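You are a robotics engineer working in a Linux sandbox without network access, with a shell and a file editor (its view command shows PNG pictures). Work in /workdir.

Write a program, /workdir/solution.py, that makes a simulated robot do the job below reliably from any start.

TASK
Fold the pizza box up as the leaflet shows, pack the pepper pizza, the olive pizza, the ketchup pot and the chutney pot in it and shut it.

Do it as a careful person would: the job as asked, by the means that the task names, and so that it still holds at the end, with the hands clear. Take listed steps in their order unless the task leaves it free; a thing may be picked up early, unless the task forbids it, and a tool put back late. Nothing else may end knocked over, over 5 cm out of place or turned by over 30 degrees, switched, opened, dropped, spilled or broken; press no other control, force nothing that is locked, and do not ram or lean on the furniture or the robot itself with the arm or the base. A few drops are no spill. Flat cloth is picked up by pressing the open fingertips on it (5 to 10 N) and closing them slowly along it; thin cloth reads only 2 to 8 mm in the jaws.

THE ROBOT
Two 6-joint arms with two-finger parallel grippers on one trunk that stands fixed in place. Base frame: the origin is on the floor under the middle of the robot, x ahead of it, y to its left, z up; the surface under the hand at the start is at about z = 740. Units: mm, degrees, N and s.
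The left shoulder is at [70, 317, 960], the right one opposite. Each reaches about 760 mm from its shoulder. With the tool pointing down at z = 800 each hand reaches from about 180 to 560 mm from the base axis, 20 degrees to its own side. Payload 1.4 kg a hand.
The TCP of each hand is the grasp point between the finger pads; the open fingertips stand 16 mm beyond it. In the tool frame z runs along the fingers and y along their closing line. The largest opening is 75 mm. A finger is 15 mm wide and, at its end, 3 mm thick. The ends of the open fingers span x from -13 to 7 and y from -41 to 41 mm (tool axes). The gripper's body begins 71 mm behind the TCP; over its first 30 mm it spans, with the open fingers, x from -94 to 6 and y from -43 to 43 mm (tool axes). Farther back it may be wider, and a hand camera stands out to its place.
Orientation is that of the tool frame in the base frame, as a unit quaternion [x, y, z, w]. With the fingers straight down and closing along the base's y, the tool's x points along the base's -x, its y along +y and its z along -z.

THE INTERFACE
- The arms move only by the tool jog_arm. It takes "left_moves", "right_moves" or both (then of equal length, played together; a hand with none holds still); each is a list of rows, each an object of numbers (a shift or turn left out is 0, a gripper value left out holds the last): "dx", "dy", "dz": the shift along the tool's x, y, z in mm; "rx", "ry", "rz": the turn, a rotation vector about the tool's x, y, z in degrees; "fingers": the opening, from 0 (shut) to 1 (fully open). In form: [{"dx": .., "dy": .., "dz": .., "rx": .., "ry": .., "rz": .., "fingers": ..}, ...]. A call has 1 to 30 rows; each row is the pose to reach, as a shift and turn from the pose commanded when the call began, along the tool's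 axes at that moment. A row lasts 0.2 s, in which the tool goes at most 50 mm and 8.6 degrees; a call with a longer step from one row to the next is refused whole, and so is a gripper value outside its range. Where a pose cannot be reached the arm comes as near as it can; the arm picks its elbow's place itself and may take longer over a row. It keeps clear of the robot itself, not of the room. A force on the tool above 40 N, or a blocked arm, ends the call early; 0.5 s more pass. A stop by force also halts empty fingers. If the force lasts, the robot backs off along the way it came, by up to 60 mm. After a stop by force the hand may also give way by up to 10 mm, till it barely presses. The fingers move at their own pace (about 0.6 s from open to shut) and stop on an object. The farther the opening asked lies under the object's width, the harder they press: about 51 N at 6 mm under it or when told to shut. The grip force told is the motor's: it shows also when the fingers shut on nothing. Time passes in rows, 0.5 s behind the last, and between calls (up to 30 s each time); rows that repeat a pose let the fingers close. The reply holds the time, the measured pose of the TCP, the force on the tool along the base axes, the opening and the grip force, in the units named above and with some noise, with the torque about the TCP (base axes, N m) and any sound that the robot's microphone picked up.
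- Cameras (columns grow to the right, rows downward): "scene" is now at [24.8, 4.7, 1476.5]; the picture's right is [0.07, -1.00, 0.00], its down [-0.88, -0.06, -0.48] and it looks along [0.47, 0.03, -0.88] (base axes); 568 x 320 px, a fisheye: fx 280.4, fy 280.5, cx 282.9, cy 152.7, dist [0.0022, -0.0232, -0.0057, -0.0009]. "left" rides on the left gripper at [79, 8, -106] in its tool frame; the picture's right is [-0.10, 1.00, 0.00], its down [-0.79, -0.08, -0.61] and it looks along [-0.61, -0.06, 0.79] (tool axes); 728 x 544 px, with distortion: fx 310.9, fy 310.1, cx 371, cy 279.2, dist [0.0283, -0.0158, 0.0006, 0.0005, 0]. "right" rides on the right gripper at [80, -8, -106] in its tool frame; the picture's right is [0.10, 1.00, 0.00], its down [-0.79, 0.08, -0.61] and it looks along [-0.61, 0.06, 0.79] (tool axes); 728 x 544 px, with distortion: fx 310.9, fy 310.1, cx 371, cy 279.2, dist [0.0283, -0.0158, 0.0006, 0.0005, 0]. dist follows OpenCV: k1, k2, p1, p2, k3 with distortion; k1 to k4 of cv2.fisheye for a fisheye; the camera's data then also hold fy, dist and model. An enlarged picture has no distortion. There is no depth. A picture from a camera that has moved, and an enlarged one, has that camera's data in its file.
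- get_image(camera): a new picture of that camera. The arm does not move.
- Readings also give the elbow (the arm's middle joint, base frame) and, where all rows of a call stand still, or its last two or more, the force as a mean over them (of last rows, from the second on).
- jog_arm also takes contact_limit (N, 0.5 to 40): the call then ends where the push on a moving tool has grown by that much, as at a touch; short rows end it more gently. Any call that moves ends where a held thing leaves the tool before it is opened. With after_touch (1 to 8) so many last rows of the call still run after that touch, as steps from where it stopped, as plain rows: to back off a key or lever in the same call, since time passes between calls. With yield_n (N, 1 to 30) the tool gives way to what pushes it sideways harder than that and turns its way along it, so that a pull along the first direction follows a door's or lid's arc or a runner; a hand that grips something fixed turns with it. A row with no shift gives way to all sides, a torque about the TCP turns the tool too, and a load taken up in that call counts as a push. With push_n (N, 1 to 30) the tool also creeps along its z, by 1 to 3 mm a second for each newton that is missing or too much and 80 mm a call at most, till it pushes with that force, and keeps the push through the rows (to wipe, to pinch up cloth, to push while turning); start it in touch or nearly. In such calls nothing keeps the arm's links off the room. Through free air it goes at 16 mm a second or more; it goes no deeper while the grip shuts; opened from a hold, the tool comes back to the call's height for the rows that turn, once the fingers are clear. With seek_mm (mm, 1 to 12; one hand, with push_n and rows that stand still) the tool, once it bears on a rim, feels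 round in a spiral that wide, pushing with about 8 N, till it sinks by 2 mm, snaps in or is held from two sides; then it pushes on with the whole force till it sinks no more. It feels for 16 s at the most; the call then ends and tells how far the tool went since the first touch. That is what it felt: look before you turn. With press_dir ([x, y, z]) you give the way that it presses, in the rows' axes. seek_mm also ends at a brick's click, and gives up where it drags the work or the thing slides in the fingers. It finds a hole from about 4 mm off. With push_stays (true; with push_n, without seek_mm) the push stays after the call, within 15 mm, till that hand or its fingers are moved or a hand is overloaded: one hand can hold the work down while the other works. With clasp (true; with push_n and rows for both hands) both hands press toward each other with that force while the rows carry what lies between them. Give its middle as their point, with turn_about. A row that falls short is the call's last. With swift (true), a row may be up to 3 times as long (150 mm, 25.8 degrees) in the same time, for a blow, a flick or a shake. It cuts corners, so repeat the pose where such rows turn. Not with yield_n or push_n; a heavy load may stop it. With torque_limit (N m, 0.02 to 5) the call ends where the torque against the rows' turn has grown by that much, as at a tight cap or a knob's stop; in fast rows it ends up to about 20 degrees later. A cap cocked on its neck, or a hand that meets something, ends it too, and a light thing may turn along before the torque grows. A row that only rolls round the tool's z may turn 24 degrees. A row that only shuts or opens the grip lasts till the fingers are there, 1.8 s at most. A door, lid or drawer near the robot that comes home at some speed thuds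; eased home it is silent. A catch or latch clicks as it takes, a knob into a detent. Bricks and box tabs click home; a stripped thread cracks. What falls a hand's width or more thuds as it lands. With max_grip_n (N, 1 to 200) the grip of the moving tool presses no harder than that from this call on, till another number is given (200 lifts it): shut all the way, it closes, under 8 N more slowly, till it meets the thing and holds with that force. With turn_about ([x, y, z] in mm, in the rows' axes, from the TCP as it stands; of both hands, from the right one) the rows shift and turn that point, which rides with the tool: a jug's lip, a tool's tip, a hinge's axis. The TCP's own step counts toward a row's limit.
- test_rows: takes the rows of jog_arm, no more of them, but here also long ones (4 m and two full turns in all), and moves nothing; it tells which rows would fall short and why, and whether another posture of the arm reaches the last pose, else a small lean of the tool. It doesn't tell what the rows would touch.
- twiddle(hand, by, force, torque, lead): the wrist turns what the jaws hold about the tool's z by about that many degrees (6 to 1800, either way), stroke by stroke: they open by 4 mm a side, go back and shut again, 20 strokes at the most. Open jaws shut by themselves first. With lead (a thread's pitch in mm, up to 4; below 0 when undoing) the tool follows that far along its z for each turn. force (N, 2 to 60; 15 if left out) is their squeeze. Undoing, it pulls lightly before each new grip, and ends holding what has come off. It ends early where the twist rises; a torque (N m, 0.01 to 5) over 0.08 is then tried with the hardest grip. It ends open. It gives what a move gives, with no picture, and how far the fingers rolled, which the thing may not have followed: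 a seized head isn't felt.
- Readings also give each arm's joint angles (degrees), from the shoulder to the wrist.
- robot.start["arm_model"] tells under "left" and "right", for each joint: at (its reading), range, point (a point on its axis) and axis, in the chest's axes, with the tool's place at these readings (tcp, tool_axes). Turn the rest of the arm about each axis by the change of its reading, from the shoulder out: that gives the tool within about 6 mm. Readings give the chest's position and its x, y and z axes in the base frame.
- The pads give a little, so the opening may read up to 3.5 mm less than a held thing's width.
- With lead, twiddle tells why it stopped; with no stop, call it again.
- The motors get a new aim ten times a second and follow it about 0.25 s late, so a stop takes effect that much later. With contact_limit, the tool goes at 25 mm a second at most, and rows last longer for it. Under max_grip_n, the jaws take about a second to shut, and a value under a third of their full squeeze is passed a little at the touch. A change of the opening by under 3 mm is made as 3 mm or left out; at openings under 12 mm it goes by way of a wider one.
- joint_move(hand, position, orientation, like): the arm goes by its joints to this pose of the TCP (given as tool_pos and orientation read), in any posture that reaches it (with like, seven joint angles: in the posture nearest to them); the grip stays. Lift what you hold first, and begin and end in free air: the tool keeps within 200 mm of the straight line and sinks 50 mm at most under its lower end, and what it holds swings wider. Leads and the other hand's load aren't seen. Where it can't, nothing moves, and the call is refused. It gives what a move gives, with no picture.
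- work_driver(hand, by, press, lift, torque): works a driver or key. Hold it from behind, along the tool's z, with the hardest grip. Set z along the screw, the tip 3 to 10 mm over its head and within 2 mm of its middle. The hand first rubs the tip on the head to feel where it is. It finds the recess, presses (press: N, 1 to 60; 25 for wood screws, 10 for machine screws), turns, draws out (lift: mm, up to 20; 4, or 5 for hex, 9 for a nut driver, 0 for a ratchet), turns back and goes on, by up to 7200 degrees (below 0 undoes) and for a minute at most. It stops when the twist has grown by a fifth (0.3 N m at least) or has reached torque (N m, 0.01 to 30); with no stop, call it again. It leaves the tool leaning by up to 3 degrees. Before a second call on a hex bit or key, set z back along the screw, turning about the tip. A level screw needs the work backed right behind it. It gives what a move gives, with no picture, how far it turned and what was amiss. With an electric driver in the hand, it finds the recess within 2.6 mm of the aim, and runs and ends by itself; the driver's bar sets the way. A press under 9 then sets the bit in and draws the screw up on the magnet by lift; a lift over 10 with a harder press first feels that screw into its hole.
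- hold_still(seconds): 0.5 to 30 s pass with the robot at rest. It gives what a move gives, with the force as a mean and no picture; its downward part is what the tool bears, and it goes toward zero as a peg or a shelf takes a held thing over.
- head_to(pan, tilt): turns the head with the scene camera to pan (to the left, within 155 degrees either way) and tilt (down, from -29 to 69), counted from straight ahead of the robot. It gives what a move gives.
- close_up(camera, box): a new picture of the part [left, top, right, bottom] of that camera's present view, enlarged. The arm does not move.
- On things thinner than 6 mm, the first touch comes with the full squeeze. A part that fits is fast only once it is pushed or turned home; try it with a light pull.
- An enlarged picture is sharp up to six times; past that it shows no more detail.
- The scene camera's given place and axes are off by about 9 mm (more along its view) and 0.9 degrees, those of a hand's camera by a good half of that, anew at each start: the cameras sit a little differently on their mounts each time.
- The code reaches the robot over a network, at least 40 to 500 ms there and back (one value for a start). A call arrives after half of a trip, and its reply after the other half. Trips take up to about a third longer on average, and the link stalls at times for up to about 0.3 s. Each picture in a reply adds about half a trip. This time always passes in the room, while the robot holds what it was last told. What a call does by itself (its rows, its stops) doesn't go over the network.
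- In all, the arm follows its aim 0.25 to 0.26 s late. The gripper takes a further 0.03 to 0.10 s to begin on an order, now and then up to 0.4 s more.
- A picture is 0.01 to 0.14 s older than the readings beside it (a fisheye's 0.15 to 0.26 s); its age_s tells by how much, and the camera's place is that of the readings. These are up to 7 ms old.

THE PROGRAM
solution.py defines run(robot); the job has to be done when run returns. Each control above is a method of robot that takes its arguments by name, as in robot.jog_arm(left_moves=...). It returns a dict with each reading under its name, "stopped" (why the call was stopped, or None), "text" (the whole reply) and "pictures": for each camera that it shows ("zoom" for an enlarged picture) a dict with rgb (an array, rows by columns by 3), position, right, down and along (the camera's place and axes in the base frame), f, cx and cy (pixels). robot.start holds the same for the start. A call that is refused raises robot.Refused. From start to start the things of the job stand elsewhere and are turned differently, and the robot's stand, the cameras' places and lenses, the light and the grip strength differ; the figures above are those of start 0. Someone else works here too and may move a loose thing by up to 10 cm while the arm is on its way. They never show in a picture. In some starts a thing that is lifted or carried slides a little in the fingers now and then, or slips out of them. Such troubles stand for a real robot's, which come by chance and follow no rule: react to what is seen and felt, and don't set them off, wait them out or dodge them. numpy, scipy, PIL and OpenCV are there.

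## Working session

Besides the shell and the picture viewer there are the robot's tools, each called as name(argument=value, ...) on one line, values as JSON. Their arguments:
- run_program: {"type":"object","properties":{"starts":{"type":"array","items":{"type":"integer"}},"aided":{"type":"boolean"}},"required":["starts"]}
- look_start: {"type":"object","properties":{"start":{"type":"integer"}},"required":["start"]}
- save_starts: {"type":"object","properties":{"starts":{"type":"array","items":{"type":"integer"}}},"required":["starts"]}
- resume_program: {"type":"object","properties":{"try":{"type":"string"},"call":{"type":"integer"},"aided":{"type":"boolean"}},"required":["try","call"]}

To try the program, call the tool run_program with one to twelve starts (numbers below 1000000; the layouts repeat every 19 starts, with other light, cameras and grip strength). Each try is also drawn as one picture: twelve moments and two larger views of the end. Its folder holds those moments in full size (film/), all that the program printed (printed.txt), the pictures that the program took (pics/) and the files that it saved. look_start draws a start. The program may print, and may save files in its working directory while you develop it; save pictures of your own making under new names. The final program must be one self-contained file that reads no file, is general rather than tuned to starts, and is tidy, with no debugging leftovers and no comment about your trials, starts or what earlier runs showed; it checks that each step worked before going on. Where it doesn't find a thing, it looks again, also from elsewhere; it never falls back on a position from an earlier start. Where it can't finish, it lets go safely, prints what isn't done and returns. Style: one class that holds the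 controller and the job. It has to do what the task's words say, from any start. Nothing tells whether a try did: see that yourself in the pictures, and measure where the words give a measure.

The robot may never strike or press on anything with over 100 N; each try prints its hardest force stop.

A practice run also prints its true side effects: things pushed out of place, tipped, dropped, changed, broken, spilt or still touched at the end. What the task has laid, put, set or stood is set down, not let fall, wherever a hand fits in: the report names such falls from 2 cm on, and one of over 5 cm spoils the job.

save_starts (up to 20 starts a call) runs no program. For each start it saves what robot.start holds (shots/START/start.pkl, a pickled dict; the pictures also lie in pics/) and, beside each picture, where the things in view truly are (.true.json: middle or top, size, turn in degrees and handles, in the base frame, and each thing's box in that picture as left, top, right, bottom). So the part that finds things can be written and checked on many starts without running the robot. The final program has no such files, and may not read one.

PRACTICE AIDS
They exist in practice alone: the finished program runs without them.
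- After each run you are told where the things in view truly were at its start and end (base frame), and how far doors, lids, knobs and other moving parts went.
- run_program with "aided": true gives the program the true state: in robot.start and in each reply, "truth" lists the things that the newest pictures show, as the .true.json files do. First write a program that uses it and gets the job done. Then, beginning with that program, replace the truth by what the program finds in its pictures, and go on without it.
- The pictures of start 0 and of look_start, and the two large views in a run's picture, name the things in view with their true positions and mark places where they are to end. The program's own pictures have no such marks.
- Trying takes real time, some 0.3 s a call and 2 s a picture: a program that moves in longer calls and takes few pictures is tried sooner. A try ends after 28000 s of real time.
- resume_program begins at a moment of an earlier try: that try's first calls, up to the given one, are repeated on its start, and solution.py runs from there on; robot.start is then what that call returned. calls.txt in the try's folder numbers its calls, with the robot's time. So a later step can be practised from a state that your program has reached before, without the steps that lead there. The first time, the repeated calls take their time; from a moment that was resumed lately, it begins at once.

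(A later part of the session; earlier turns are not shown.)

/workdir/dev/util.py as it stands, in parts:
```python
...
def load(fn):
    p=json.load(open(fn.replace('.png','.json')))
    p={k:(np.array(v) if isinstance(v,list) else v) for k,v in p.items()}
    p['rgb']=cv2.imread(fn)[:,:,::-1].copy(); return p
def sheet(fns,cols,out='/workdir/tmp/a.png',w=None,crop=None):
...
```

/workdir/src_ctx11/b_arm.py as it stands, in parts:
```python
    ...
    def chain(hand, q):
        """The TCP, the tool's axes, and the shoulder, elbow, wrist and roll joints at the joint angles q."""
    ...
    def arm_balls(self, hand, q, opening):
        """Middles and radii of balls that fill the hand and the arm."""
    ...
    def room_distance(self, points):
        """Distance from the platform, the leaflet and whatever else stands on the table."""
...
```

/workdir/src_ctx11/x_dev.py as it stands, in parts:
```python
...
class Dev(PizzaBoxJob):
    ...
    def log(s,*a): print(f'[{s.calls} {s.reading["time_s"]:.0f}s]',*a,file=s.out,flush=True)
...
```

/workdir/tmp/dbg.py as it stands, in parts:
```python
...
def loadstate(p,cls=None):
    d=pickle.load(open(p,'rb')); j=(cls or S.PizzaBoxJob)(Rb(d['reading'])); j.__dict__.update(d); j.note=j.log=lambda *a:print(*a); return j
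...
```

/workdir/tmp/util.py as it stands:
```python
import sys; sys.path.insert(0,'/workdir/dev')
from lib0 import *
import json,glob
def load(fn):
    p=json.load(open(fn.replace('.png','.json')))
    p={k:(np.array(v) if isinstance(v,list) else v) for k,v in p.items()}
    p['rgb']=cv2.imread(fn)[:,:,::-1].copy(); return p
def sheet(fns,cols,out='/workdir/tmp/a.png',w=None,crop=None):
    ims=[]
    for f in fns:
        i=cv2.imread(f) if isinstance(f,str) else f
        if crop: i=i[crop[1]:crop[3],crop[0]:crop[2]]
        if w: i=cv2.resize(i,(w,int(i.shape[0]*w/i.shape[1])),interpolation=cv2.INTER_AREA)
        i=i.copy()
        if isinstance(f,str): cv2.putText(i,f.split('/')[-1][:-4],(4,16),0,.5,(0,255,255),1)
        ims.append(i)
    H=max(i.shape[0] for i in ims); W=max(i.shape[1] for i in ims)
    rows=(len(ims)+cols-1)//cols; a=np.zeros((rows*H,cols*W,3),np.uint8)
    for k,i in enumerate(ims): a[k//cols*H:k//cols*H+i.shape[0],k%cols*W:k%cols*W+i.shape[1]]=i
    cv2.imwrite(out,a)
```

View /workdir/tmp/a.png

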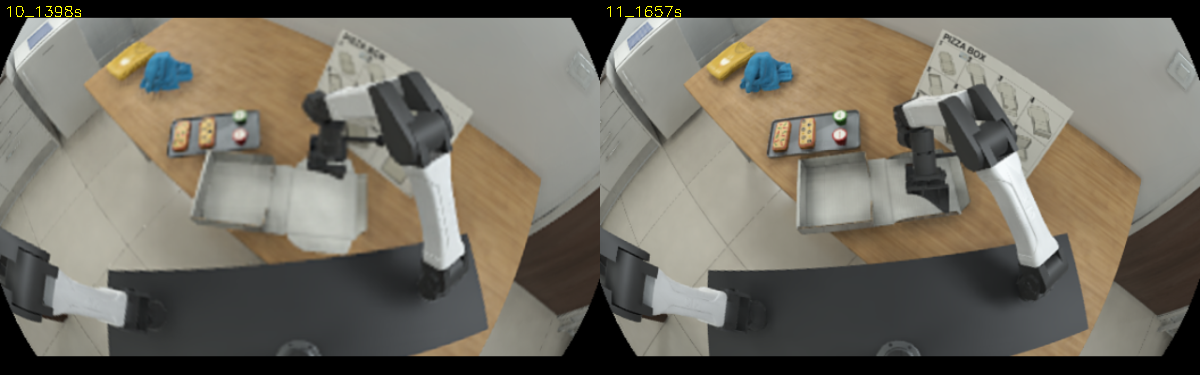

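```bash
cd /workdir/tmp; python - <<'E'
from util import *
d='/workdir/runs/066_start12/pics/'
sheet([d+x for x in ('1115_zoom.png','1118_left.png','1125_zoom.png','1126_left.png','1129_right.png','1137_zoom.png')],3,w=560)
E
```

```text
(no output)
```

View /workdir/tmp/a.png

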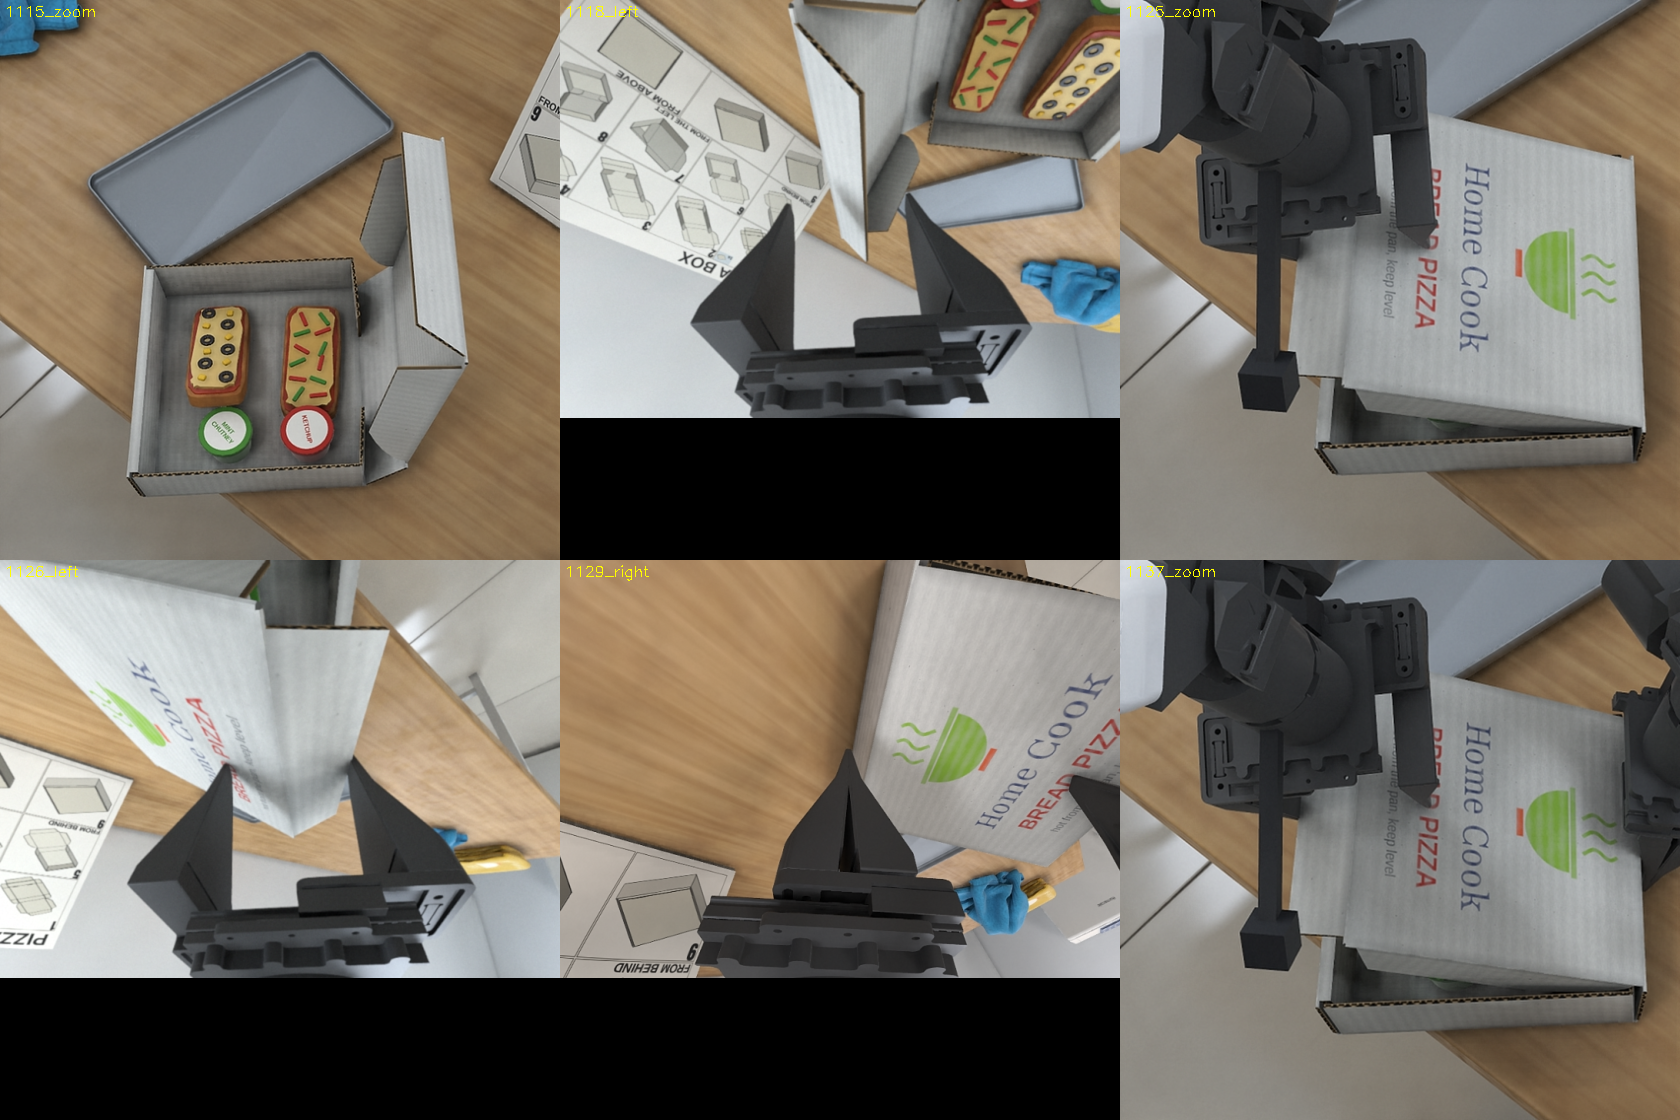

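```bash
cd /workdir/tmp; python - <<'E'
from util import *
d='/workdir/runs/066_start12/pics/'
sheet([d+x for x in ('1148_zoom.png','1150_left.png','1160_zoom.png','981_right.png','1008_right.png','1035_zoom.png')],3,w=480)
E
cd ..; tmp/g 066_start12 916 925; tmp/g 066_start12 1072 1090; cat runs/066_start12/printed.txt | cut -c1-200
```

```text
916 wall held l [0.2 -93.4 18.9] F [-1.2 0 -0.3] w 8.8 g 51.9 box[404 64 172]
919 STOPPED  3 (right hand): the arm was blocked (forearm on something outside)
919 KEY jog_arm the right forearm leant on something, up to 14 N 
1072 STOPPED  10 (left hand): the force on the tool passed its limit at 44 N (the readings are from after the stop)
1082 LOOKED shut the lid BW=62 RBE=88 RFE=90 RS=90 L=45 RW=98 LBE=88 LS=90 FW=89 WT=93 LW=100 F=59 LFE=90 IW=86 box[402 66 175]
1082 plan shut the lid 0.84 l{'x': 0, 'lean': -10, 'flip': 1, 'back': -18} r{'spot': [0.0, 107.0, 0.0], 'lean': 0, 'flip': 1} box [400 65.3 175.3]
1090 behind l [3.2 98.1 192.2] F [-3.8 3.3 1.3] w 75.0 g 0.1 BW=48 L=39 box[402 66 175]
lock the front wall: the arm was stopped: stopped in row 22 (left hand): the force on the tool passed its limit at 42 N (the readings are from after the stop); the commanded pose is now the measured o
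raise the back wall: the arm was stopped: stopped in row 3 (right hand): the arm was blocked (forearm on something outside); the commanded pose is now the measured one
raise the back wall: the arm was stopped: stopped in row 10 (right hand): the force on the tool passed its limit at 44 N (the readings are from after the stop); the commanded pose is now the measured 
shut the lid: the arm was stopped: stopped in row 10 (left hand): the force on the tool passed its limit at 44 N (the readings are from after the stop); the commanded pose is now the measured one
shut the lid: the arm was stopped: stopped in row 6 (left hand): the force on the tool passed its limit at 43 N (the readings are from after the stop); the commanded pose is now the measured one
```

View /workdir/tmp/a.png

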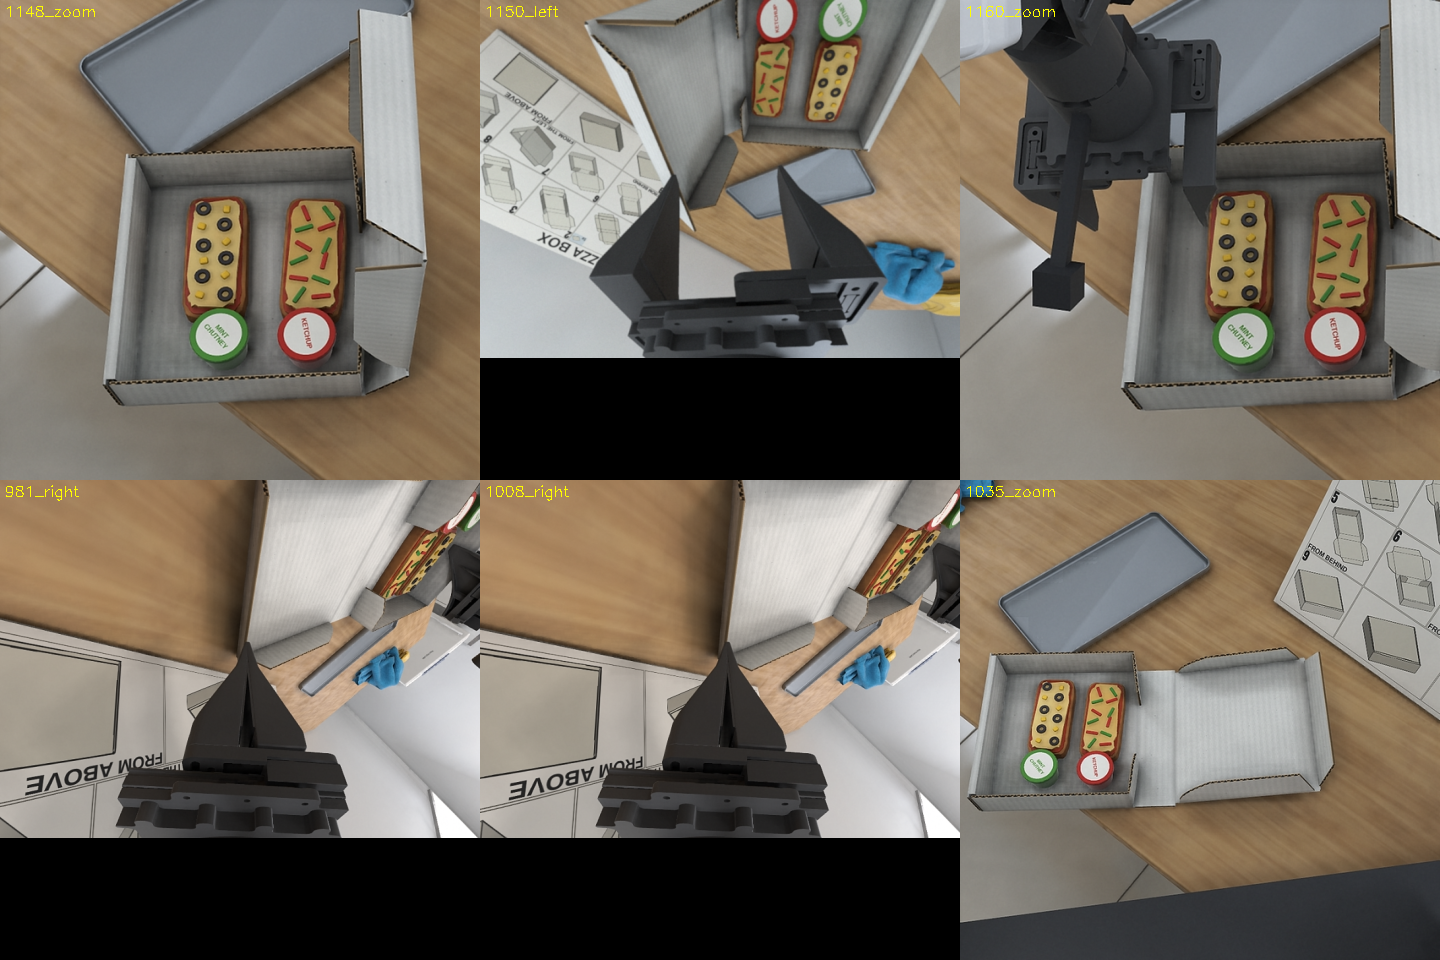

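```bash
cd /workdir; cat tmp/dbg.py | head -40; ls runs/066_start12 | grep -v rec_ | tr '\n' ' '; ls runs/066_start12/film; grep -n "leaflet" src/c2_survey.py
```

```text
import sys,pickle,numpy as np,cv2,os,io
sys.path.insert(0,'/workdir'); import solution as S
from util import sheet
from solution import *
class Rb:
    Refused=Exception
    def __init__(s,r): s.start=r
def loadstate(p,cls=None):
    d=pickle.load(open(p,'rb')); j=(cls or S.PizzaBoxJob)(Rb(d['reading'])); j.__dict__.update(d); j.note=j.log=lambda *a:print(*a); return j
def top(j,boxes=(),arms=(),k=.32):
    im=np.full((int(1150*k),int(1700*k),3),255,np.uint8)
    def px(P): P=np.asarray(P); return np.int32(np.stack([(850-P[...,1])*k,(1000-P[...,0])*k],-1))
    def line(P,c): cv2.polylines(im,[px(P)],True,c,1,cv2.LINE_AA)
    def rect(pose,h): o,a=j.box_frame(np.array(pose,float)); return o+np.c_[np.array(h)*[[1,1],[-1,1],[-1,-1],[1,-1]],[0]*4]@a.T
    line(rect(*j.table),(0,100,200)); line(rect((23,0,0),(144,395)),(0,0,0))
    for n,p in j.things.items(): line(rect(p,np.array(SIZES[n.split()[-1]][:2])/2),(0,150,0))
    for n,(o,yaw,lo,hi,lean) in j.obstacles.items(): line(o+np.array([[lo[0],lo[1],0],[hi[0],lo[1],0],[hi[0],hi[1],0],[lo[0],hi[1],0]])@about(2,yaw).T,(255,0,255))
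    for b,c in zip([j.box,*boxes],[(255,0,0),(0,0,255),(0,150,150)]*9):
        o,a=j.box_frame(np.array(b,float))
        for n,(ax,sh) in j.panel_frames(j.angles).items(): ol=np.array(PANELS[n][3]); line(o+(sh+np.c_[ol,[0]*len(ol)]@ax.T)@a.T,c)
    for h,q,w in arms:
        for m,r in zip(*j.arm_balls(h,q,w)): cv2.circle(im,tuple(px(m).tolist()),int(r*k),(90,90,90),1)
    return im
calls.txt film film.png log.txt pics printed.txt solution.py state_1049_raise_the_back_wall.pkl state_1082_shut_the_lid.pkl state_1121_shut_the_lid.pkl state_1159_shut_the_lid.pkl state_1199_shut_the_lid.pkl state_122_fold_the_right_side.pkl state_1237_shut_the_lid.pkl state_194_fold_the_left_side.pkl state_231_turn_in_the_left_front_ear.pkl state_262_turn_in_the_right_front_ear.pkl state_335_fold_the_inner_wall.pkl state_374_lock_the_front_wall.pkl state_422_lock_the_front_wall.pkl state_454_turn_in_the_left_back_ear.pkl state_493_turn_in_the_left_back_ear.pkl state_536_turn_in_the_right_back_ear.pkl state_607_fold_the_flap.pkl state_660_fold_the_left_wing.pkl state_749_fold_the_right_wing.pkl state_800_pack_the_pepper_pizza.pkl state_817_pack_the_olive_pizza.pkl state_844_pack_the_ketchup_pot.pkl state_871_pack_the_chutney_pot.pkl state_887_put_the_tray_back.pkl state_932_raise_the_back_wall.pkl state_973_raise_the_back_wall.pkl state_994_pack_the_olive_pizza.pkl state_ready.pkl 00_0s.png
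01_52s.png
02_105s.png
03_204s.png
04_340s.png
05_535s.png
06_778s.png
07_970s.png
08_1198s.png
09_1569s.png
10_1940s.png
11_2378s.png
82:        """Finds the table, the tray, the leaflet and the clutter round the flat blank."""
94:        self.obstacles['leaflet'] = origin, pose[2], vec(-215, -96.5, 0), vec(215, 96.5, 265), 36
136:        """The pixels that show an arm, the platform, the leaflet or one of the things."""
```

```bash
cd /workdir; cat src/c1_pictures.py src/c2_survey.py
```

```text
    # ---------------------------------------------------------------- pictures

    def picture(self, camera, around=None):
        """A picture with the camera's calibrated place. The scene camera's can be enlarged around some points."""
        if around is None:
            raw = self.call('get_image', camera=camera)['pictures'][camera]
        else:
            pixels = self.project(self.placed(self.overview), around)[0]
            size = self.overview['rgb'].shape[1::-1]
            corners = np.clip([pixels.min(0) - 4, pixels.max(0) + 4], [[0, 0], [24, 24]], [np.subtract(size, 24), size])
            raw = self.call('close_up', camera=camera, box=corners.astype(int).ravel().tolist())['pictures']['zoom']
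        return self.view_of(camera, raw)

    def view_of(self, camera, raw):
        view = {'camera': camera, 'rgb': raw['rgb'], 'f': vec(raw['f'], raw.get('fy', raw['f'])), 'c': vec(raw['cx'], raw['cy']),
                'given': (vec(*raw['position']), vec(raw['right'], raw['down'], raw['along']).T)}
        if camera in HANDS:
            lens = vec([raw['f'], 0, raw['cx']], [0, raw['fy'], raw['cy']], [0, 0, 1])
            position, axes = self.read_pose(camera)
            view.update(rgb=cv2.undistort(raw['rgb'], lens, np.array(raw['dist'])), q=self.solve(camera, position, axes),
                        given=((view['given'][0] - position) @ axes, axes.T @ view['given'][1]))
        elif 'dist' in raw:
            view['fisheye'] = np.r_[raw['dist'][::-1], 1]
        return self.placed(view)

    def placed(self, view):
        position, axes = self.camera_pose(view, self.offsets[view['camera']], self.mounts[view['camera']])
        return dict(view, position=position, axes=axes)

    def camera_pose(self, view, offsets, mount):
        position, axes = view['given'][0] + mount[:3], turn(mount[3:]) @ view['given'][1]
        if view['camera'] == 'scene':
            return position, axes
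        tcp, tool, _ = self.chain(view['camera'], view['q'] + offsets)
        return tcp + tool @ position, tool @ axes

    @staticmethod
    def project(view, points, slack=None):
        """Pixels and depths of points; the slack shifts and turns the camera."""
        position, axes = view['position'], view['axes']
        if slack is not None:
            position, axes = position + slack[..., None, :3], turn(slack[..., 3:]) @ axes
        local = (points - position) @ axes
        depth = np.maximum(local[..., 2], 10)
        if 'fisheye' not in view:
            return local[..., :2] / depth[..., None] * view['f'] + view['c'], depth
        aside = np.hypot(local[..., 0], local[..., 1]) + 1e-9
        angle = np.arctan2(aside, local[..., 2])
        radius = angle * np.polyval(view['fisheye'], angle ** 2)
        return local[..., :2] * (radius / aside)[..., None] * view['f'] + view['c'], depth

    @staticmethod
    def sample(image, pixels, order=1, outside=0.0):
        return map_coordinates(image, [pixels[..., 1], pixels[..., 0]], order=order, cval=outside)

    @staticmethod
    def grid(middle, reach, scale, height=0.0):
        """Points on a level square over the table; columns run along x, rows along y."""
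        steps = scale * np.arange(-int(reach / scale), int(reach / scale) + 1)
        x, y = np.meshgrid(middle[0] + steps, middle[1] + steps)
        return np.stack([x, y, np.full(x.shape, TABLE + height)], -1)

    def from_above(self, view, image, points):
        """An image of a view at the points of a grid."""
        pixels = np.clip(self.project(view, points)[0], -9, 9999).astype(np.float32)
        return cv2.remap(image.astype(np.float32), pixels, None, cv2.INTER_LINEAR)

    @staticmethod
    def tints(view):
        """Blue against red, red against green, and the brightness, all as logarithms."""
        colour = np.log(cv2.GaussianBlur(view['rgb'].astype(np.float32), (0, 0), 0.8) + 6)
        return colour @ np.float32([[-1, 1, 1 / 3], [0, -1, 1 / 3], [1, 0, 1 / 3]])

    def colours(self, view):
        """Paleness (0 for the table's wood, 1 for card), and redness and brightness against the card's."""
        card, wood = self.palette[view['camera']]
        tints = self.tints(view) - card
        return 1 - tints[..., 0] / (wood - card)[0], tints[..., 1], tints[..., 2]

    def match(self, view, image, pattern, height, middle, reach, scale, turns):
        """The pose (x, y, turn) near a middle at which a level pattern fits an image best, and how well it does.
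        The pattern is drawn at a millimetre a pixel."""
        for _ in range(2):
            half = int(np.hypot(*pattern.shape[:2]) / 2 / scale)
            points = self.grid(middle, (int(reach / scale) + half + 0.5) * scale, scale, height)
            above, soft = self.from_above(view, image, points), cv2.GaussianBlur(pattern, (0, 0), 0.4 * scale)
            fits = []
            for angle in turns:
                warp = scale * about(2, -angle)[:2, :2]
                warp = np.c_[warp, (vec(*pattern.shape[1::-1]) - 1) / 2 - warp @ [half, half]]
                kernel = cv2.warpAffine(soft, warp, (2 * half + 1,) * 2, flags=cv2.INTER_LINEAR | cv2.WARP_INVERSE_MAP)
                _, score, _, (column, row) = cv2.minMaxLoc(cv2.matchTemplate(above, kernel, cv2.TM_CCORR))
                fits.append((score * scale ** 2 / abs(pattern).sum(), *points[row + half, column + half, :2], angle))
            score, *middle, angle = max(fits)
            turns = angle + np.linspace(-0.6, 0.6, 9) * (turns[1] - turns[0]) if len(turns) > 1 else turns
            reach, scale = 2 * scale, scale / 3
        return vec(*middle, angle), score

    # ---------------------------------------------------------------- finding things

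    @staticmethod
    def edge_pattern(outlines, band):
        """Plus along the inside of some outlines, minus along the outside."""
        half = (abs(np.vstack(outlines)).max(0) + 3 * band).astype(int)
        shape = np.zeros(2 * half[::-1] + 1, np.float32)
        for outline in outlines:
            cv2.fillPoly(shape, [np.int32(np.round(outline + half))], 1)
        return shape - cv2.GaussianBlur(shape, (0, 0), band)

    @staticmethod
    def thing_pattern(name):
        """A pizza's rim of sauce round its cheese, or a pot's coloured ring round its white label."""
        if name.endswith('pot'):
            radius = np.hypot(*np.meshgrid(np.arange(-26, 27), np.arange(-26, 27)))
            ring, label = (radius > 19) & (radius < 23), (radius > 11) & (radius < 17.5)
            return np.float32(np.dstack([ring / ring.sum(), label / label.sum()]))
        x, y = np.meshgrid(abs(np.arange(-66, 67)), abs(np.arange(-36, 37)))
        out = box_distance(np.dstack([x, y]), -vec(45, 14), vec(45, 14)) - 8
        bands = [(out > low) & (out < high) for low, high in ((-2.5, 1.5), (-9, -4), (3.5, 7), (-99, -6))]
        sauce, cheese, beyond, top = (band / band.sum() for band in bands)
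        return np.float32(np.dstack([sauce - 0.75 * cheese - 0.25 * beyond, top]))

    def find_thing(self, view, name, middle, reach):
        """The pose of a pizza or a pot near a place, or None."""
        pale, red, bright = self.colours(view)
        pale, pattern = np.clip(pale, 0, 1), self.thing_pattern(name)
        if name.endswith('pot'):
            ring = np.clip((red - 0.35) / 0.4 if 'ketchup' in name else -red / 0.3, -1, 1)
            image = np.dstack([ring, (2 * pale - 1) * (abs(red) < 0.3)])
            return self.match(view, image, pattern, 33, middle, reach, 2.1, [0])
        toppings = red < -0.08 if 'pepper' in name else (bright < cv2.blur(bright, (25, 25)) - 0.3) & (red < 0.25) & (pale > 0.4)
        top = 1.5 * np.minimum(cv2.blur(np.float32(toppings), (15, 15)) / 0.12, 1) - 2 * cv2.erode(pale, np.ones((7, 7)))
        return self.match(view, np.dstack([4 * np.clip(red, 0, 1), top]), pattern, 19, middle, reach, 2.1, np.arange(0, 180, 6.0))

    def card_image(self, view):
        """Plus a half where a view shows what is white or grey, minus a half on wood, and nothing where it is hidden."""
        pale = self.colours(view)[0]
        return (np.clip(pale, 0, 1) - 0.5) * (pale < 1.8) * ~self.hidden(view)

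    def find_blank(self):
        """Finds the flat blank, and by it the tilt of the head's camera."""
        view = self.overview = self.picture('scene')
        if 'scene' not in self.palette:
            tints = self.from_above(view, self.tints(view), self.grid((600, 0), 380, 6)).reshape(-1, 3)
            tints = np.array_split(tints[np.argsort(tints[:, 0])], 10)
            self.palette['scene'] = np.median(tints[8], 0), np.median(tints[2], 0)
        self.find_table(view)
        pattern = self.edge_pattern([np.array(panel[3]) - [0, 85] for panel in PANELS.values()], 14)
        pose, _ = self.match(view, self.card_image(view), pattern, CARD, (350, -100), 550, 9, np.arange(0, 360, 5.0))
        self.box = self.absolute(vec(0, -85, 0), pose)
        self.learn_palette(view)
        fit = self.measure_camera(self.picture('scene', self.in_room(self.rim[1] * 1.06)), vec(9, 9, 14, 1, 1, 1))
        if fit is None:
            raise Trouble('the flat blank is not to be seen')
        return fit

    def find_table(self, view):
        points = self.grid((500, 0), 1200, 6)
        pale, _, bright = self.colours(view)
        wooden = self.from_above(view, (abs(pale + 0.15) < 0.6) & (bright > -0.85), points) > 0.5
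        wooden = cv2.morphologyEx(np.uint8(wooden), cv2.MORPH_OPEN, np.ones((3, 3)))
        points, bins = points[wooden > 0] + self.random.uniform(-3, 3, (wooden.sum(), 3)), np.arange(-2000, 2000, 6)

        def profile(yaw, axis):
            return np.histogram(points @ about(2, yaw)[:, axis], len(bins), (-2003, 1999))[0]

        yaw = max(np.arange(-180, 0, 0.5), key=lambda yaw: ((profile(yaw, 1)[3:] - profile(yaw, 1)[:-3]) ** 2.0).sum())
        low, high = np.transpose([bins[counts > 0.25 * counts.max()][[0, -1]] for counts in (profile(yaw, 0), profile(yaw, 1))])
        self.table = np.r_[about(2, yaw)[:2, :2] @ (low + high) / 2, yaw], (high - low) / 2

    def find_tray(self, view, middle, reach):
        pale, _, bright = self.colours(view)
        grey = np.clip(pale, 0, 1) * np.clip((-0.2 - bright) / 0.2, 0, 1) * (pale < 2)
        image = (grey - 0.5) * ~self.hidden(view, list(self.things))
        pattern = self.edge_pattern([vec(75, 150) * [[1, 1], [-1, 1], [-1, -1], [1, -1]]], 8)
        return self.match(view, image, pattern, 10, middle, reach, min(9, 2 + reach / 30), np.arange(0, 180, 6.0))

    def survey(self):
        """Finds the table, the tray, the leaflet and the clutter round the flat blank."""
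        view, self.things, self.obstacles = self.placed(self.overview), {}, {}
        self.find_table(view)
        self.things['tray'], score = self.find_tray(view, (550, 150), 550)
        self.scores = [score]
        image = self.card_image(view)
        image *= box_distance(self.in_box(self.on_table(view, self.pixels(view), 0))[..., :2], vec(-153, -204), vec(153, 373)) > 0
        foot = self.edge_pattern([vec([-210, 0], [210, 0], [210, 170], [-210, 170])], 10)
        foot[len(foot) // 2 + 45:] = 0
        foot[len(foot) // 2 + 20:-30, 45:-45] += 0.03
        pose, score = self.match(view, image, foot, 0, (550, -100), 550, 9, self.table[0][2] + np.arange(-35, 36, 5.0))
        origin = self.box_frame(self.absolute(vec(0, 92, 0), pose))[0]
        self.obstacles['leaflet'] = origin, pose[2], vec(-215, -96.5, 0), vec(215, 96.5, 265), 36
        self.scores.append(score)
        points = self.grid((500, 0), 900, 6, 20)
        blue, (card, wood) = self.from_above(view, self.tints(view)[..., 0], points), self.palette['scene']
        gaudy = ((blue > card[0] + 0.45) | (blue < wood[0] - 0.35)) & (self.table_room(points) > 0) & (self.things_distance(points) > 20) & (points[..., 0] > 230)
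        count, labels = cv2.connectedComponents(cv2.morphologyEx(np.uint8(gaudy), cv2.MORPH_OPEN, np.ones((7, 7))))
        for number in range(1, count):
            middle, size, yaw = cv2.minAreaRect(np.float32(points[labels == number][:, :2]))
            self.obstacles[number] = vec(*middle, TABLE), yaw, -vec(*size, 0) / 2, vec(*size, 120) / 2, 0

    def learn_palette(self, *views):
        """Takes a camera's colours of card and wood from both sides of the flat blank's outline."""
        _, places, outward = self.rim
        points = places + vec(-14, 14)[:, None, None] * outward
        points = self.in_room(points[:, (self.card_distance(points[1], self.angles) > 11) & (self.table_room(self.in_room(points[1])) > 15)])
        colours = []
        for view in views:
            tints = self.tints(view)
            tints[self.hidden(view) | (tints[..., 2] < np.percentile(tints[..., 2], 90) - 0.9)] = np.nan
            pixels = self.project(view, points)[0]
            colours.append(np.dstack([self.sample(tints[..., i], pixels, 0, np.nan) for i in range(3)]))
        self.palette[view['camera']] = np.nanmedian(np.concatenate(colours, 1), 1)

    @staticmethod
    def pixels(view, every=1):
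        rows, columns = view['rgb'].shape[:2]
        return np.dstack(np.meshgrid(np.arange(0, columns, every), np.arange(0, rows, every))) + (every - 1) / 2

    @staticmethod
    def rays(view, pixels):
        flat = (pixels - view['c']) / view['f']
        if 'fisheye' in view:
            angles, radius = np.linspace(0, 1.4, 100), np.linalg.norm(flat, axis=-1, keepdims=True) + 1e-9
            flat = flat / radius * np.tan(np.interp(radius, angles * np.polyval(view['fisheye'], angles ** 2), angles))
        return unit(np.concatenate([flat, np.ones_like(flat[..., :1])], -1)) @ view['axes'].T

    def on_table(self, view, pixels, height):
        """Where the rays through some pixels are at this height over the table."""
        rays = self.rays(view, pixels)
        return view['position'] + rays * max(view['position'][2] - TABLE - height, 0) / np.maximum(-rays[..., 2:], 0.02)

    def hidden(self, view, skip=()):
        """The pixels that show an arm, the platform, the leaflet or one of the things."""
        pixels = self.pixels(view, 4)
        rays, hidden = self.rays(view, pixels), np.zeros(pixels.shape[:2], bool)
        for height in (4, 16, 28, 57, 85, 115, 145, 205, 260):
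            points = self.on_table(view, pixels, height)
            hidden |= (self.room_distance(points) < 10) | (height < 40 and self.things_distance(points, skip) < 8)
        for hand in HANDS:
            if hand != view['camera']:
                for middle, radius in zip(*self.arm_balls(hand, self.joints(hand), self.opening[hand])):
                    toward = middle - view['position']
                    hidden |= rays @ toward > np.sqrt(max(toward @ toward - (radius + 12) ** 2, 0))
        return cv2.resize(np.uint8(hidden), view['rgb'].shape[1::-1], interpolation=cv2.INTER_NEAREST) > 0
```

```bash
cd /workdir/tmp; python - <<'E'
from dbg import *
j=loadstate('/workdir/runs/066_start12/state_932_raise_the_back_wall.pkl')
print(j.obstacles['leaflet'], j.box)
import json,glob
for f in glob.glob('/workdir/shots/12/pics/*.true.json'):
    t=json.load(open(f))
    t=t if isinstance(t,list) else t.get('things',t)
    for x in t:
        if 'leaf' in x['name'] or 'card' in x['name'] or 'board' in x['name']: print(x)
q=np.array([-20.9,30.6,128.4,16.5,54.5,-8.3])
m,r=j.arm_balls('right',q,0)
print(np.c_[m,r,j.room_distance(m)-r][18:].round(0))
print(j.chain('right',q)[2])
E
cd ..; grep -i leaflet -r shots/*/pics/*.true.json -l | head -3; ls shots/12/pics
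```

```text
(array([ 499.27, -397.  ,  740.  ]), np.float64(-141.5), array([-215. ,  -96.5,    0. ]), array([215. ,  96.5, 265. ]), 36) [402.02  63.36 172.35]
[[ 365. -368.  843.   45.   23.]
 [ 355. -387.  873.   38.   41.]
 [ 344. -408.  906.   42.   49.]
 [ 237. -351.  844.   26.   44.]
 [ 273. -366.  859.   16.   90.]
 [ 307. -378.  869.   16.   91.]
 [ 402. -431.  911.   36.   14.]
 [ 341. -407.  943.   40.   74.]
 [ 339. -406.  980.   42.   96.]
 [ 318. -399. 1037.   38.  149.]
 [ 297. -391. 1094.   38.  198.]
 [ 277. -383. 1152.   40.  245.]
 [ 256. -375. 1209.   48.  286.]
 [ 204. -355. 1187.   52.  253.]
 [ 162. -339. 1111.   45.  181.]
 [ 121. -323. 1036.   45.  106.]]
[array([  78.68, -307.13,  960.  ]), array([ 204.23, -355.08, 1187.24]), array([ 338.64, -406.4 ,  979.98]), array([ 344.05, -408.47,  906.41])]
shots/8/pics/000_left.true.json
shots/8/pics/000_right.true.json
shots/8/pics/000_scene.true.json
000_left.json
000_left.png
000_left.true.json
000_right.json
000_right.png
000_right.true.json
000_scene.json
000_scene.png
000_scene.true.json
```

View /workdir/runs/066_start12/film/10_1940s.png

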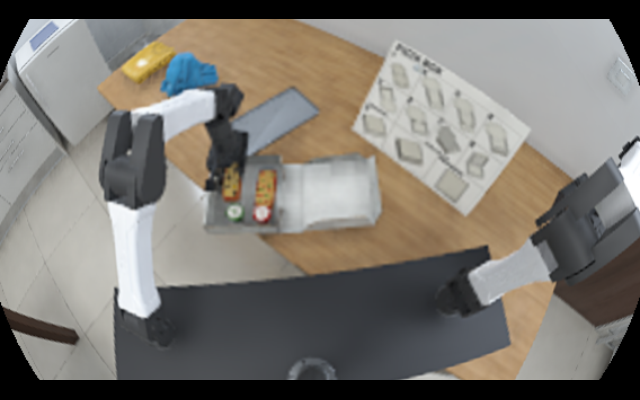

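```bash
cd /workdir; for s in 3 12 16; do echo == $s; awk '/plan lock the front/{p=1} p{print} /LOOKED lock/{p=0}' runs/066_start$s/log.txt | grep -E 'plan|wall |tilted|down|STOPPED|pinch|eased|LOOKED|heard' | sed -E 's/ tip / /; s/ lag \[[^]]*\]//; s/ +/ /g; s/; the commanded.*//; s/np.float64//g' | cut -c1-175 | head -15; done
```

```text
== 3
[335 744s] plan lock the front wall 0.65 l{'x': 20, 'lean': -15, 'flip': -1} r{'spot': [-55.0, 70.0, 3.0]} box [356.9 54.7 162.7] cpu 21
[360 795s] wall l [ 23.1 -94.2 43.9] F [ 6.8 -5. -2.1] w 75.0 g 1.9 RFE=100 FW=88 LFE=93 box[345. 59. 164.]
[361 796s] tilted l [ 23.8 -98.7 43.8] F [ 5.8 -1.1 0.6] w 74.8 g 1.5 RFE=92 FW=84 LFE=89 box[345. 59. 164.]
[363 801s] STOPPED stopped in row 14 (left hand): the force on the tool passed its limit at 51 N (the readings are from after the stop)
[374 822s] LOOKED lock the front wall RS=86 RBE=-10 RFE=85 FW=50 WT=69 LS=87 IW=6 LBE=-13 LFE=85 box[345. 58. 165.]
[395 876s] plan lock the front wall 0.59 l{'x': 20, 'lean': -15, 'flip': -1} r{'spot': [-55.0, 70.0, 3.0]} box [344. 14. 161.7] cpu 23
[409 905s] wall l [ 18.3 -93.6 41.6] F [ 1.1 -7. -6.8] w 75.0 g 0.2 RFE=104 FW=87 WT=77 LFE=101 box[333. 18. 163.] tilt1
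[410 907s] tilted l [ 20.2 -100.4 42.6] F [-0.1 -3.2 0.8] w 75.0 g 0.0 RFE=91 FW=81 LFE=90 box[333. 18. 163.]
[412 914s] STOPPED stopped in row 22 (left hand): the held thing left the tool
[413 915s] down l [ 18.7 -92.5 18.7] F [ 2.6 -5.1 9.6] w 28.0 g 4.1 RS=91 FW=90 WT=99 LS=91 IW=49 LFE=91 box[333. 18. 163.]
[415 919s] pinch l [ 17.8 -93.1 15.2] F [-3.1 -2.8 10. ] w 18.0 g 40.6 FW=89 WT=84 IW=81 LFE=90 box[333. 17. 163.]
[417 923s] pinch l [ 18.1 -91.8 11.4] F [-5.7 0. 2.2] w 8.5 g 43.6 RS=88 WT=71 LS=88 IW=109 box[332. 17. 163.]
[418 926s] KEY jog_arm heard click, click
[418 926s] eased l [ 17.5 -94.5 10.7] F [3.8 0.3 2.7] w 9.5 g 5.6 WT=80 IW=100 box[332. 17. 163.]
[424 941s] LOOKED lock the front wall RS=89 RBE=-10 RFE=90 FW=90 WT=81 LS=89 IW=98 LBE=-13 LFE=90 box[332. 17. 163.]
== 12
[335 671s] plan lock the front wall 0.31 l{'x': 0, 'lean': 0, 'flip': -1} r{'spot': [0.0, 70.0, 3.0]} box [349.5 -13. 161.3] cpu 20
[360 714s] wall l [ 0.3 -96.7 46.9] F [-6.1 -4.1 -1.5] w 75.0 g 0.4 RFE=95 LS=82 FW=87 WT=73 LFE=104 box[351. -11. 161.]
[361 716s] tilted l [ 0.7 -99.2 47.2] F [ 2.2 -1.8 1.2] w 75.0 g 0.3 RFE=90 FW=84 LFE=98 box[351. -11. 161.]
[363 721s] STOPPED stopped in row 22 (left hand): the force on the tool passed its limit at 42 N (the readings are from after the stop)
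[374 741s] LOOKED lock the front wall RBE=-12 RFE=85 RS=87 LBE=-11 LS=86 FW=51 WT=88 LFE=84 IW=7 box[350. -12. 161.]
[390 778s] plan lock the front wall 0.59 l{'x': 20, 'lean': -15, 'flip': -1} r{'spot': [-55.0, 70.0, 3.0]} box [369.4 8.2 160.3] cpu 28
[406 805s] wall l [ 18.3 -93.5 42.1] F [ 2.6 -6.6 -5. ] w 75.0 g 0.0 RFE=102 FW=91 WT=75 LFE=104 box[371. 9. 160.] tilt1
[407 806s] tilted l [ 20.3 -99.2 43. ] F [ 1.6 -3.1 1.4] w 75.0 g 0.6 RFE=91 FW=86 LFE=91 box[371. 9. 160.]
[409 812s] STOPPED stopped in row 22 (left hand): the held thing left the tool
[410 813s] down l [ 19. -93.3 18.7] F [-1.3 -3.2 8.5] w 29.0 g 3.8 RS=91 LS=91 FW=90 WT=99 IW=49 box[370. 8. 161.]
[411 814s] STOPPED stopped in row 1 (left hand): the held thing left the tool
[413 818s] pinch l [ 18. -93.8 15.5] F [ 7.2 -3.5 6.7] w 18.5 g 38.8 FW=89 WT=84 LFE=90 IW=81 box[370. 8. 161.]
[415 822s] pinch l [ 17. -88.9 11.2] F [-6.7 2.6 2.2] w 8.6 g 51.0 RS=88 LS=89 WT=73 IW=107 box[368. 2. 161.]
[416 824s] KEY jog_arm heard click, click
[416 824s] eased l [ 16.9 -92.5 10.5] F [-5.1 3.3 -0.5] w 9.5 g 5.8 WT=80 IW=100 box[368. 3. 161.]
== 16
[495 1054s] plan lock the front wall 0.35 l{'x': 0, 'lean': -15, 'flip': -1} r{'spot': [0.0, 70.0, 3.0]} box [ 372.4 -150.7 143.9] cpu 34
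[525 1109s] wall l [ 1.6 -91.8 47.3] F [14.9 -6.1 -0.9] w 75.1 g 0.3 RFE=91 FW=90 WT=25 LFE=90 box[ 376. -149. 144.]
[526 1111s] tilted l [ 3.1 -98.7 44.9] F [-0.4 -1.9 0.6] w 75.1 g 0.0 RFE=88 FW=83 box[ 376. -149. 144.]
[528 1113s] STOPPED stopped in row 4 (right hand): the force on the tool passed its limit at 40 N (the readings are from after the stop)
[539 1133s] LOOKED lock the front wall RS=84 RBE=-8 RFE=85 FW=48 WT=25 LS=85 IW=60 LBE=-12 LFE=85 box[ 375. -150. 144.]
[539 1133s] plan lock the front wall 0.59 l{'x': 20, 'lean': -15, 'flip': -1} r{'spot': [-55.0, 70.0, 3.0]} box [ 371.4 -151.7 143.9] cpu 34
[558 1166s] wall l [ 21.7 -90.5 43.2] F [ 4.6 -6.2 -5.4] w 73.4 g 2.7 RFE=92 FW=91 LFE=91 box[ 375. -150. 144.]
[559 1168s] tilted l [ 24.2 -93.7 46.3] F [11.1 0.2 0.6] w 73.4 g 1.8 RFE=90 LFE=90 box[ 374. -150. 144.]
[561 1174s] down l [ 29.3 -88.8 41.2] F [11.3 -4.9 37.5] w 29.3 g 0.1 RFE=100 WT=27 IW=74 LFE=103 box[ 373. -151. 145.]
[563 1178s] pinch l [ 25.2 -89.3 51.9] F [-3.2 0.4 15.2] w 9.3 g 45.6 RFE=91 WT=24 IW=111 LFE=91 box[ 373. -151. 145.]
[564 1181s] eased l [ 24.7 -94.9 51.7] F [ 7.1 -0.4 13.1] w 10.4 g 6.9 RFE=90 FW=89 WT=30 IW=109 LFE=90 box[ 373. -151. 145.]
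[567 1188s] pinch l [ 25.3 -89.8 51.1] F [-3. -1.1 18.5] w 7.0 g 39.7 RS=87 IW=124 box[ 373. -151. 145.]
[568 1191s] eased l [ 25. -93.5 51. ] F [-2. 1.6 17.1] w 6.7 g 39.3 LS=87 box[ 373. -151. 145.]
[571 1198s] pinch l [ 25.3 -91.9 39.7] F [ 7.5 -2. 6.5] w 9.0 g 51.8 FW=91 WT=49 box[ 373. -151. 145.]
[572 1201s] eased l [ 25. -94.8 39.5] F [-6.5 2.8 7.2] w 9.9 g 8.3 IW=122 box[ 373. -151. 145.]
```

```bash
cd /workdir; cat > tmp/ss.py <<'E'
import re,glob,sys
rows=[]
for f in sorted(glob.glob('/workdir/runs/'+sys.argv[1]+'/log.txt')):
    ang={}; cur=None; name=None
    for l in open(f):
        m=re.search(r'plan fold the ([a-z ]+?) [\d.inf]+ (\w)\{(.*?)\}',l)
        if m: name=m[1]; key={'right side':'RS','left side':'LS','flap':'F','left wing':'LW','right wing':'RW','inner wall':'WT'}[name]; way=m[2]+re.sub(r"[a-z':]| ",'',m[3])
        for k,v in re.findall(r' ([A-Z]+)=(-?\d+)',l): ang[k]=int(v)
        m=re.search(r'squeeze(\d+) a(-?\d+) d(\d+) h(-?\d+) t(-?\d+) w(\d+).*F \[ *(\S+) +(\S+) +([^\] ]+) *\].* w (\S+) g (\S+)',l)
        if m: cur=dict(run=f.split('/')[-2][4:],name=key,way=way,sq=int(m[1]),a=int(m[2]),fz=float(m[9]),w0=int(m[6]),w=float(m[10]),g=float(m[11]),mx=ang.get(key,0),to=0)
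        if cur:
            cur['mx']=max(cur['mx'],ang.get(key,0))
            m=re.search(r'\] to (\d+)',l)
            if m: cur['to']=int(m[1])
            if 'STOPPED' in l and 'limit' in l: cur['stop']=1
            if '] rest ' in l or 'LOOKED' in l: cur['rest']=ang.get(key,0); rows.append(cur); cur=None
for r in rows:
    if r['name']!='WT' and (len(sys.argv)<3 or eval(sys.argv[2],{},r)): print(r['run'],r['name'],r['way'],'sq',r['sq'],'a',r['a'],'fz',r['fz'],'dw',round(r['w']-r['w0'],1),'g',r['g'],'| to',r['to'],'max',r['mx'],'rest',r['rest'],'STOP'*r.get('stop',0))
E
python tmp/ss.py '066*' 'a<5'; echo; python tmp/ss.py '066*' 'a>=5' | awk '{print $2,$7,$15,$17,$19,$20}' | tr '\n' ';'
```

```text
start12 RS r0,-1 sq 28 a 0 fz 27.3 dw -3.2 g 25.0 | to 17 max 0 rest 0 
start12 RS r0,-1 sq 16 a 0 fz 25.6 dw -0.6 g 14.4 | to 58 max 48 rest 22 
start12 LS r0,1 sq 22 a 0 fz 26.6 dw -1.7 g 20.4 | to 58 max 55 rest 24 
start12 F r13,1 sq 16 a 0 fz 24.3 dw -0.6 g 14.3 | to 47 max 31 rest 18 
start12 LW r0,1 sq 28 a 0 fz 26.1 dw -1.0 g 24.7 | to 70 max 61 rest 30 
start12 RW r13,-1 sq 16 a 0 fz 24.2 dw 0.3 g 13.5 | to 31 max 16 rest 5 
start13 RS r0,-1 sq 22 a 0 fz 23.8 dw 0.7 g 19.6 | to 58 max 55 rest 24 
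start13 LS r0,1 sq 22 a 0 fz 27.3 dw -1.0 g 20.4 | to 58 max 55 rest 24 
start16 RS r0,-1 sq 16 a 0 fz 24.0 dw -1.1 g 10.6 | to 31 max 16 rest 8 
start16 LS r0,1 sq 28 a 0 fz 25.6 dw 0.0 g 23.2 | to 0 max 0 rest 0 STOP
start16 LS r0,1 sq 16 a 0 fz 26.2 dw -0.3 g 16.0 | to 31 max 17 rest 6 
start18 RS r0,-1 sq 16 a 0 fz 25.0 dw -0.7 g 15.4 | to 31 max 16 rest 3 
start18 RS r0,-1 sq 22 a 3 fz 26.5 dw -0.1 g 17.8 | to 35 max 17 rest 3 
start18 RS r0,-1 sq 16 a 3 fz 26.7 dw -1.8 g 14.8 | to 35 max 32 rest 13 STOP
start18 LS r0,1 sq 22 a 0 fz 27.6 dw -2.4 g 17.3 | to 31 max 16 rest 0 
start18 LS r0,1 sq 16 a 0 fz 23.2 dw -5.7 g 0.9 | to 17 max 0 rest 0 
start18 LS r0,1 sq 28 a 0 fz 26.6 dw -5.4 g 14.9 | to 31 max 15 rest 3 
start18 LS r0,1 sq 22 a 3 fz 28.6 dw -1.0 g 18.0 | to 62 max 44 rest 19 
start3 RS r0,-1 sq 16 a 0 fz 27.0 dw 0.5 g 14.8 | to 58 max 42 rest 18 
start3 LS r0,1 sq 28 a 0 fz 27.3 dw -0.5 g 25.3 | to 17 max 0 rest 0 
start3 LS r0,1 sq 22 a 1 fz 26.3 dw 0.0 g 19.2 | to 59 max 52 rest 24 
start3 F r0,1 sq 16 a 0 fz 21.0 dw -1.2 g 14.7 | to 64 max 42 rest 19 
start3 LW r0,1 sq 16 a 0 fz 25.9 dw -2.0 g 13.6 | to 47 max 30 rest 14 
start3 RW r0,-1 sq 28 a 0 fz 26.2 dw -6.5 g 9.0 | to 64 max 42 rest 22 
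start4 LS r0,1 sq 16 a 0 fz 29.9 dw -2.2 g 13.5 | to 58 max 45 rest 17 
start4 RS r0,-1 sq 16 a 0 fz 25.2 dw -0.2 g 15.5 | to 47 max 30 rest 16 

RS 22 to max rest 37;RS 37 to max rest 82;RS 82 to max rest 86;LS 24 to max rest 44;LS 44 to max rest 83;LS 83 to max rest 86;F 18 to max rest 39;F 39 to max rest 63;LW 30 to max rest 80;LW 80 to max rest 100;RW 5 to max rest 29;RW 29 to max rest 80;RW 80 to max rest 98;RS 24 to max rest 82;RS 82 to max rest 89;LS 24 to max rest 44;LS 44 to max rest 83;LS 83 to max rest 87;RS 8 to max rest 29;RS 29 to max rest 78;RS 78 to max rest 85;LS 6 to max rest 19;LS 19 to max rest 34;LS 34 to max rest 83;LS 83 to max rest 87;RS 13 to max rest 22;RS 22 to max rest 35;RS 35 to max rest 78;RS 78 to max rest 84;RS 84 to max rest 88;LS 19 to max rest 34;LS 34 to max rest 83;LS 83 to max rest 88;RS 18 to max rest 35;RS 35 to max rest 81;RS 81 to max rest 86;LS 24 to max rest 39;LS 39 to max rest 82;LS 82 to max rest 87;F 19 to max rest 59;LW 14 to max rest 35;LW 35 to max rest 82;LW 82 to max rest 103;RW 22 to max rest 42;LS 17 to max rest 30;LS 30 to max rest 82;LS 82 to max rest 84;LS 84 to max rest 87;RS 16 to max rest 32;RS 32 to max rest 82;RS 82 to max rest 90;
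```

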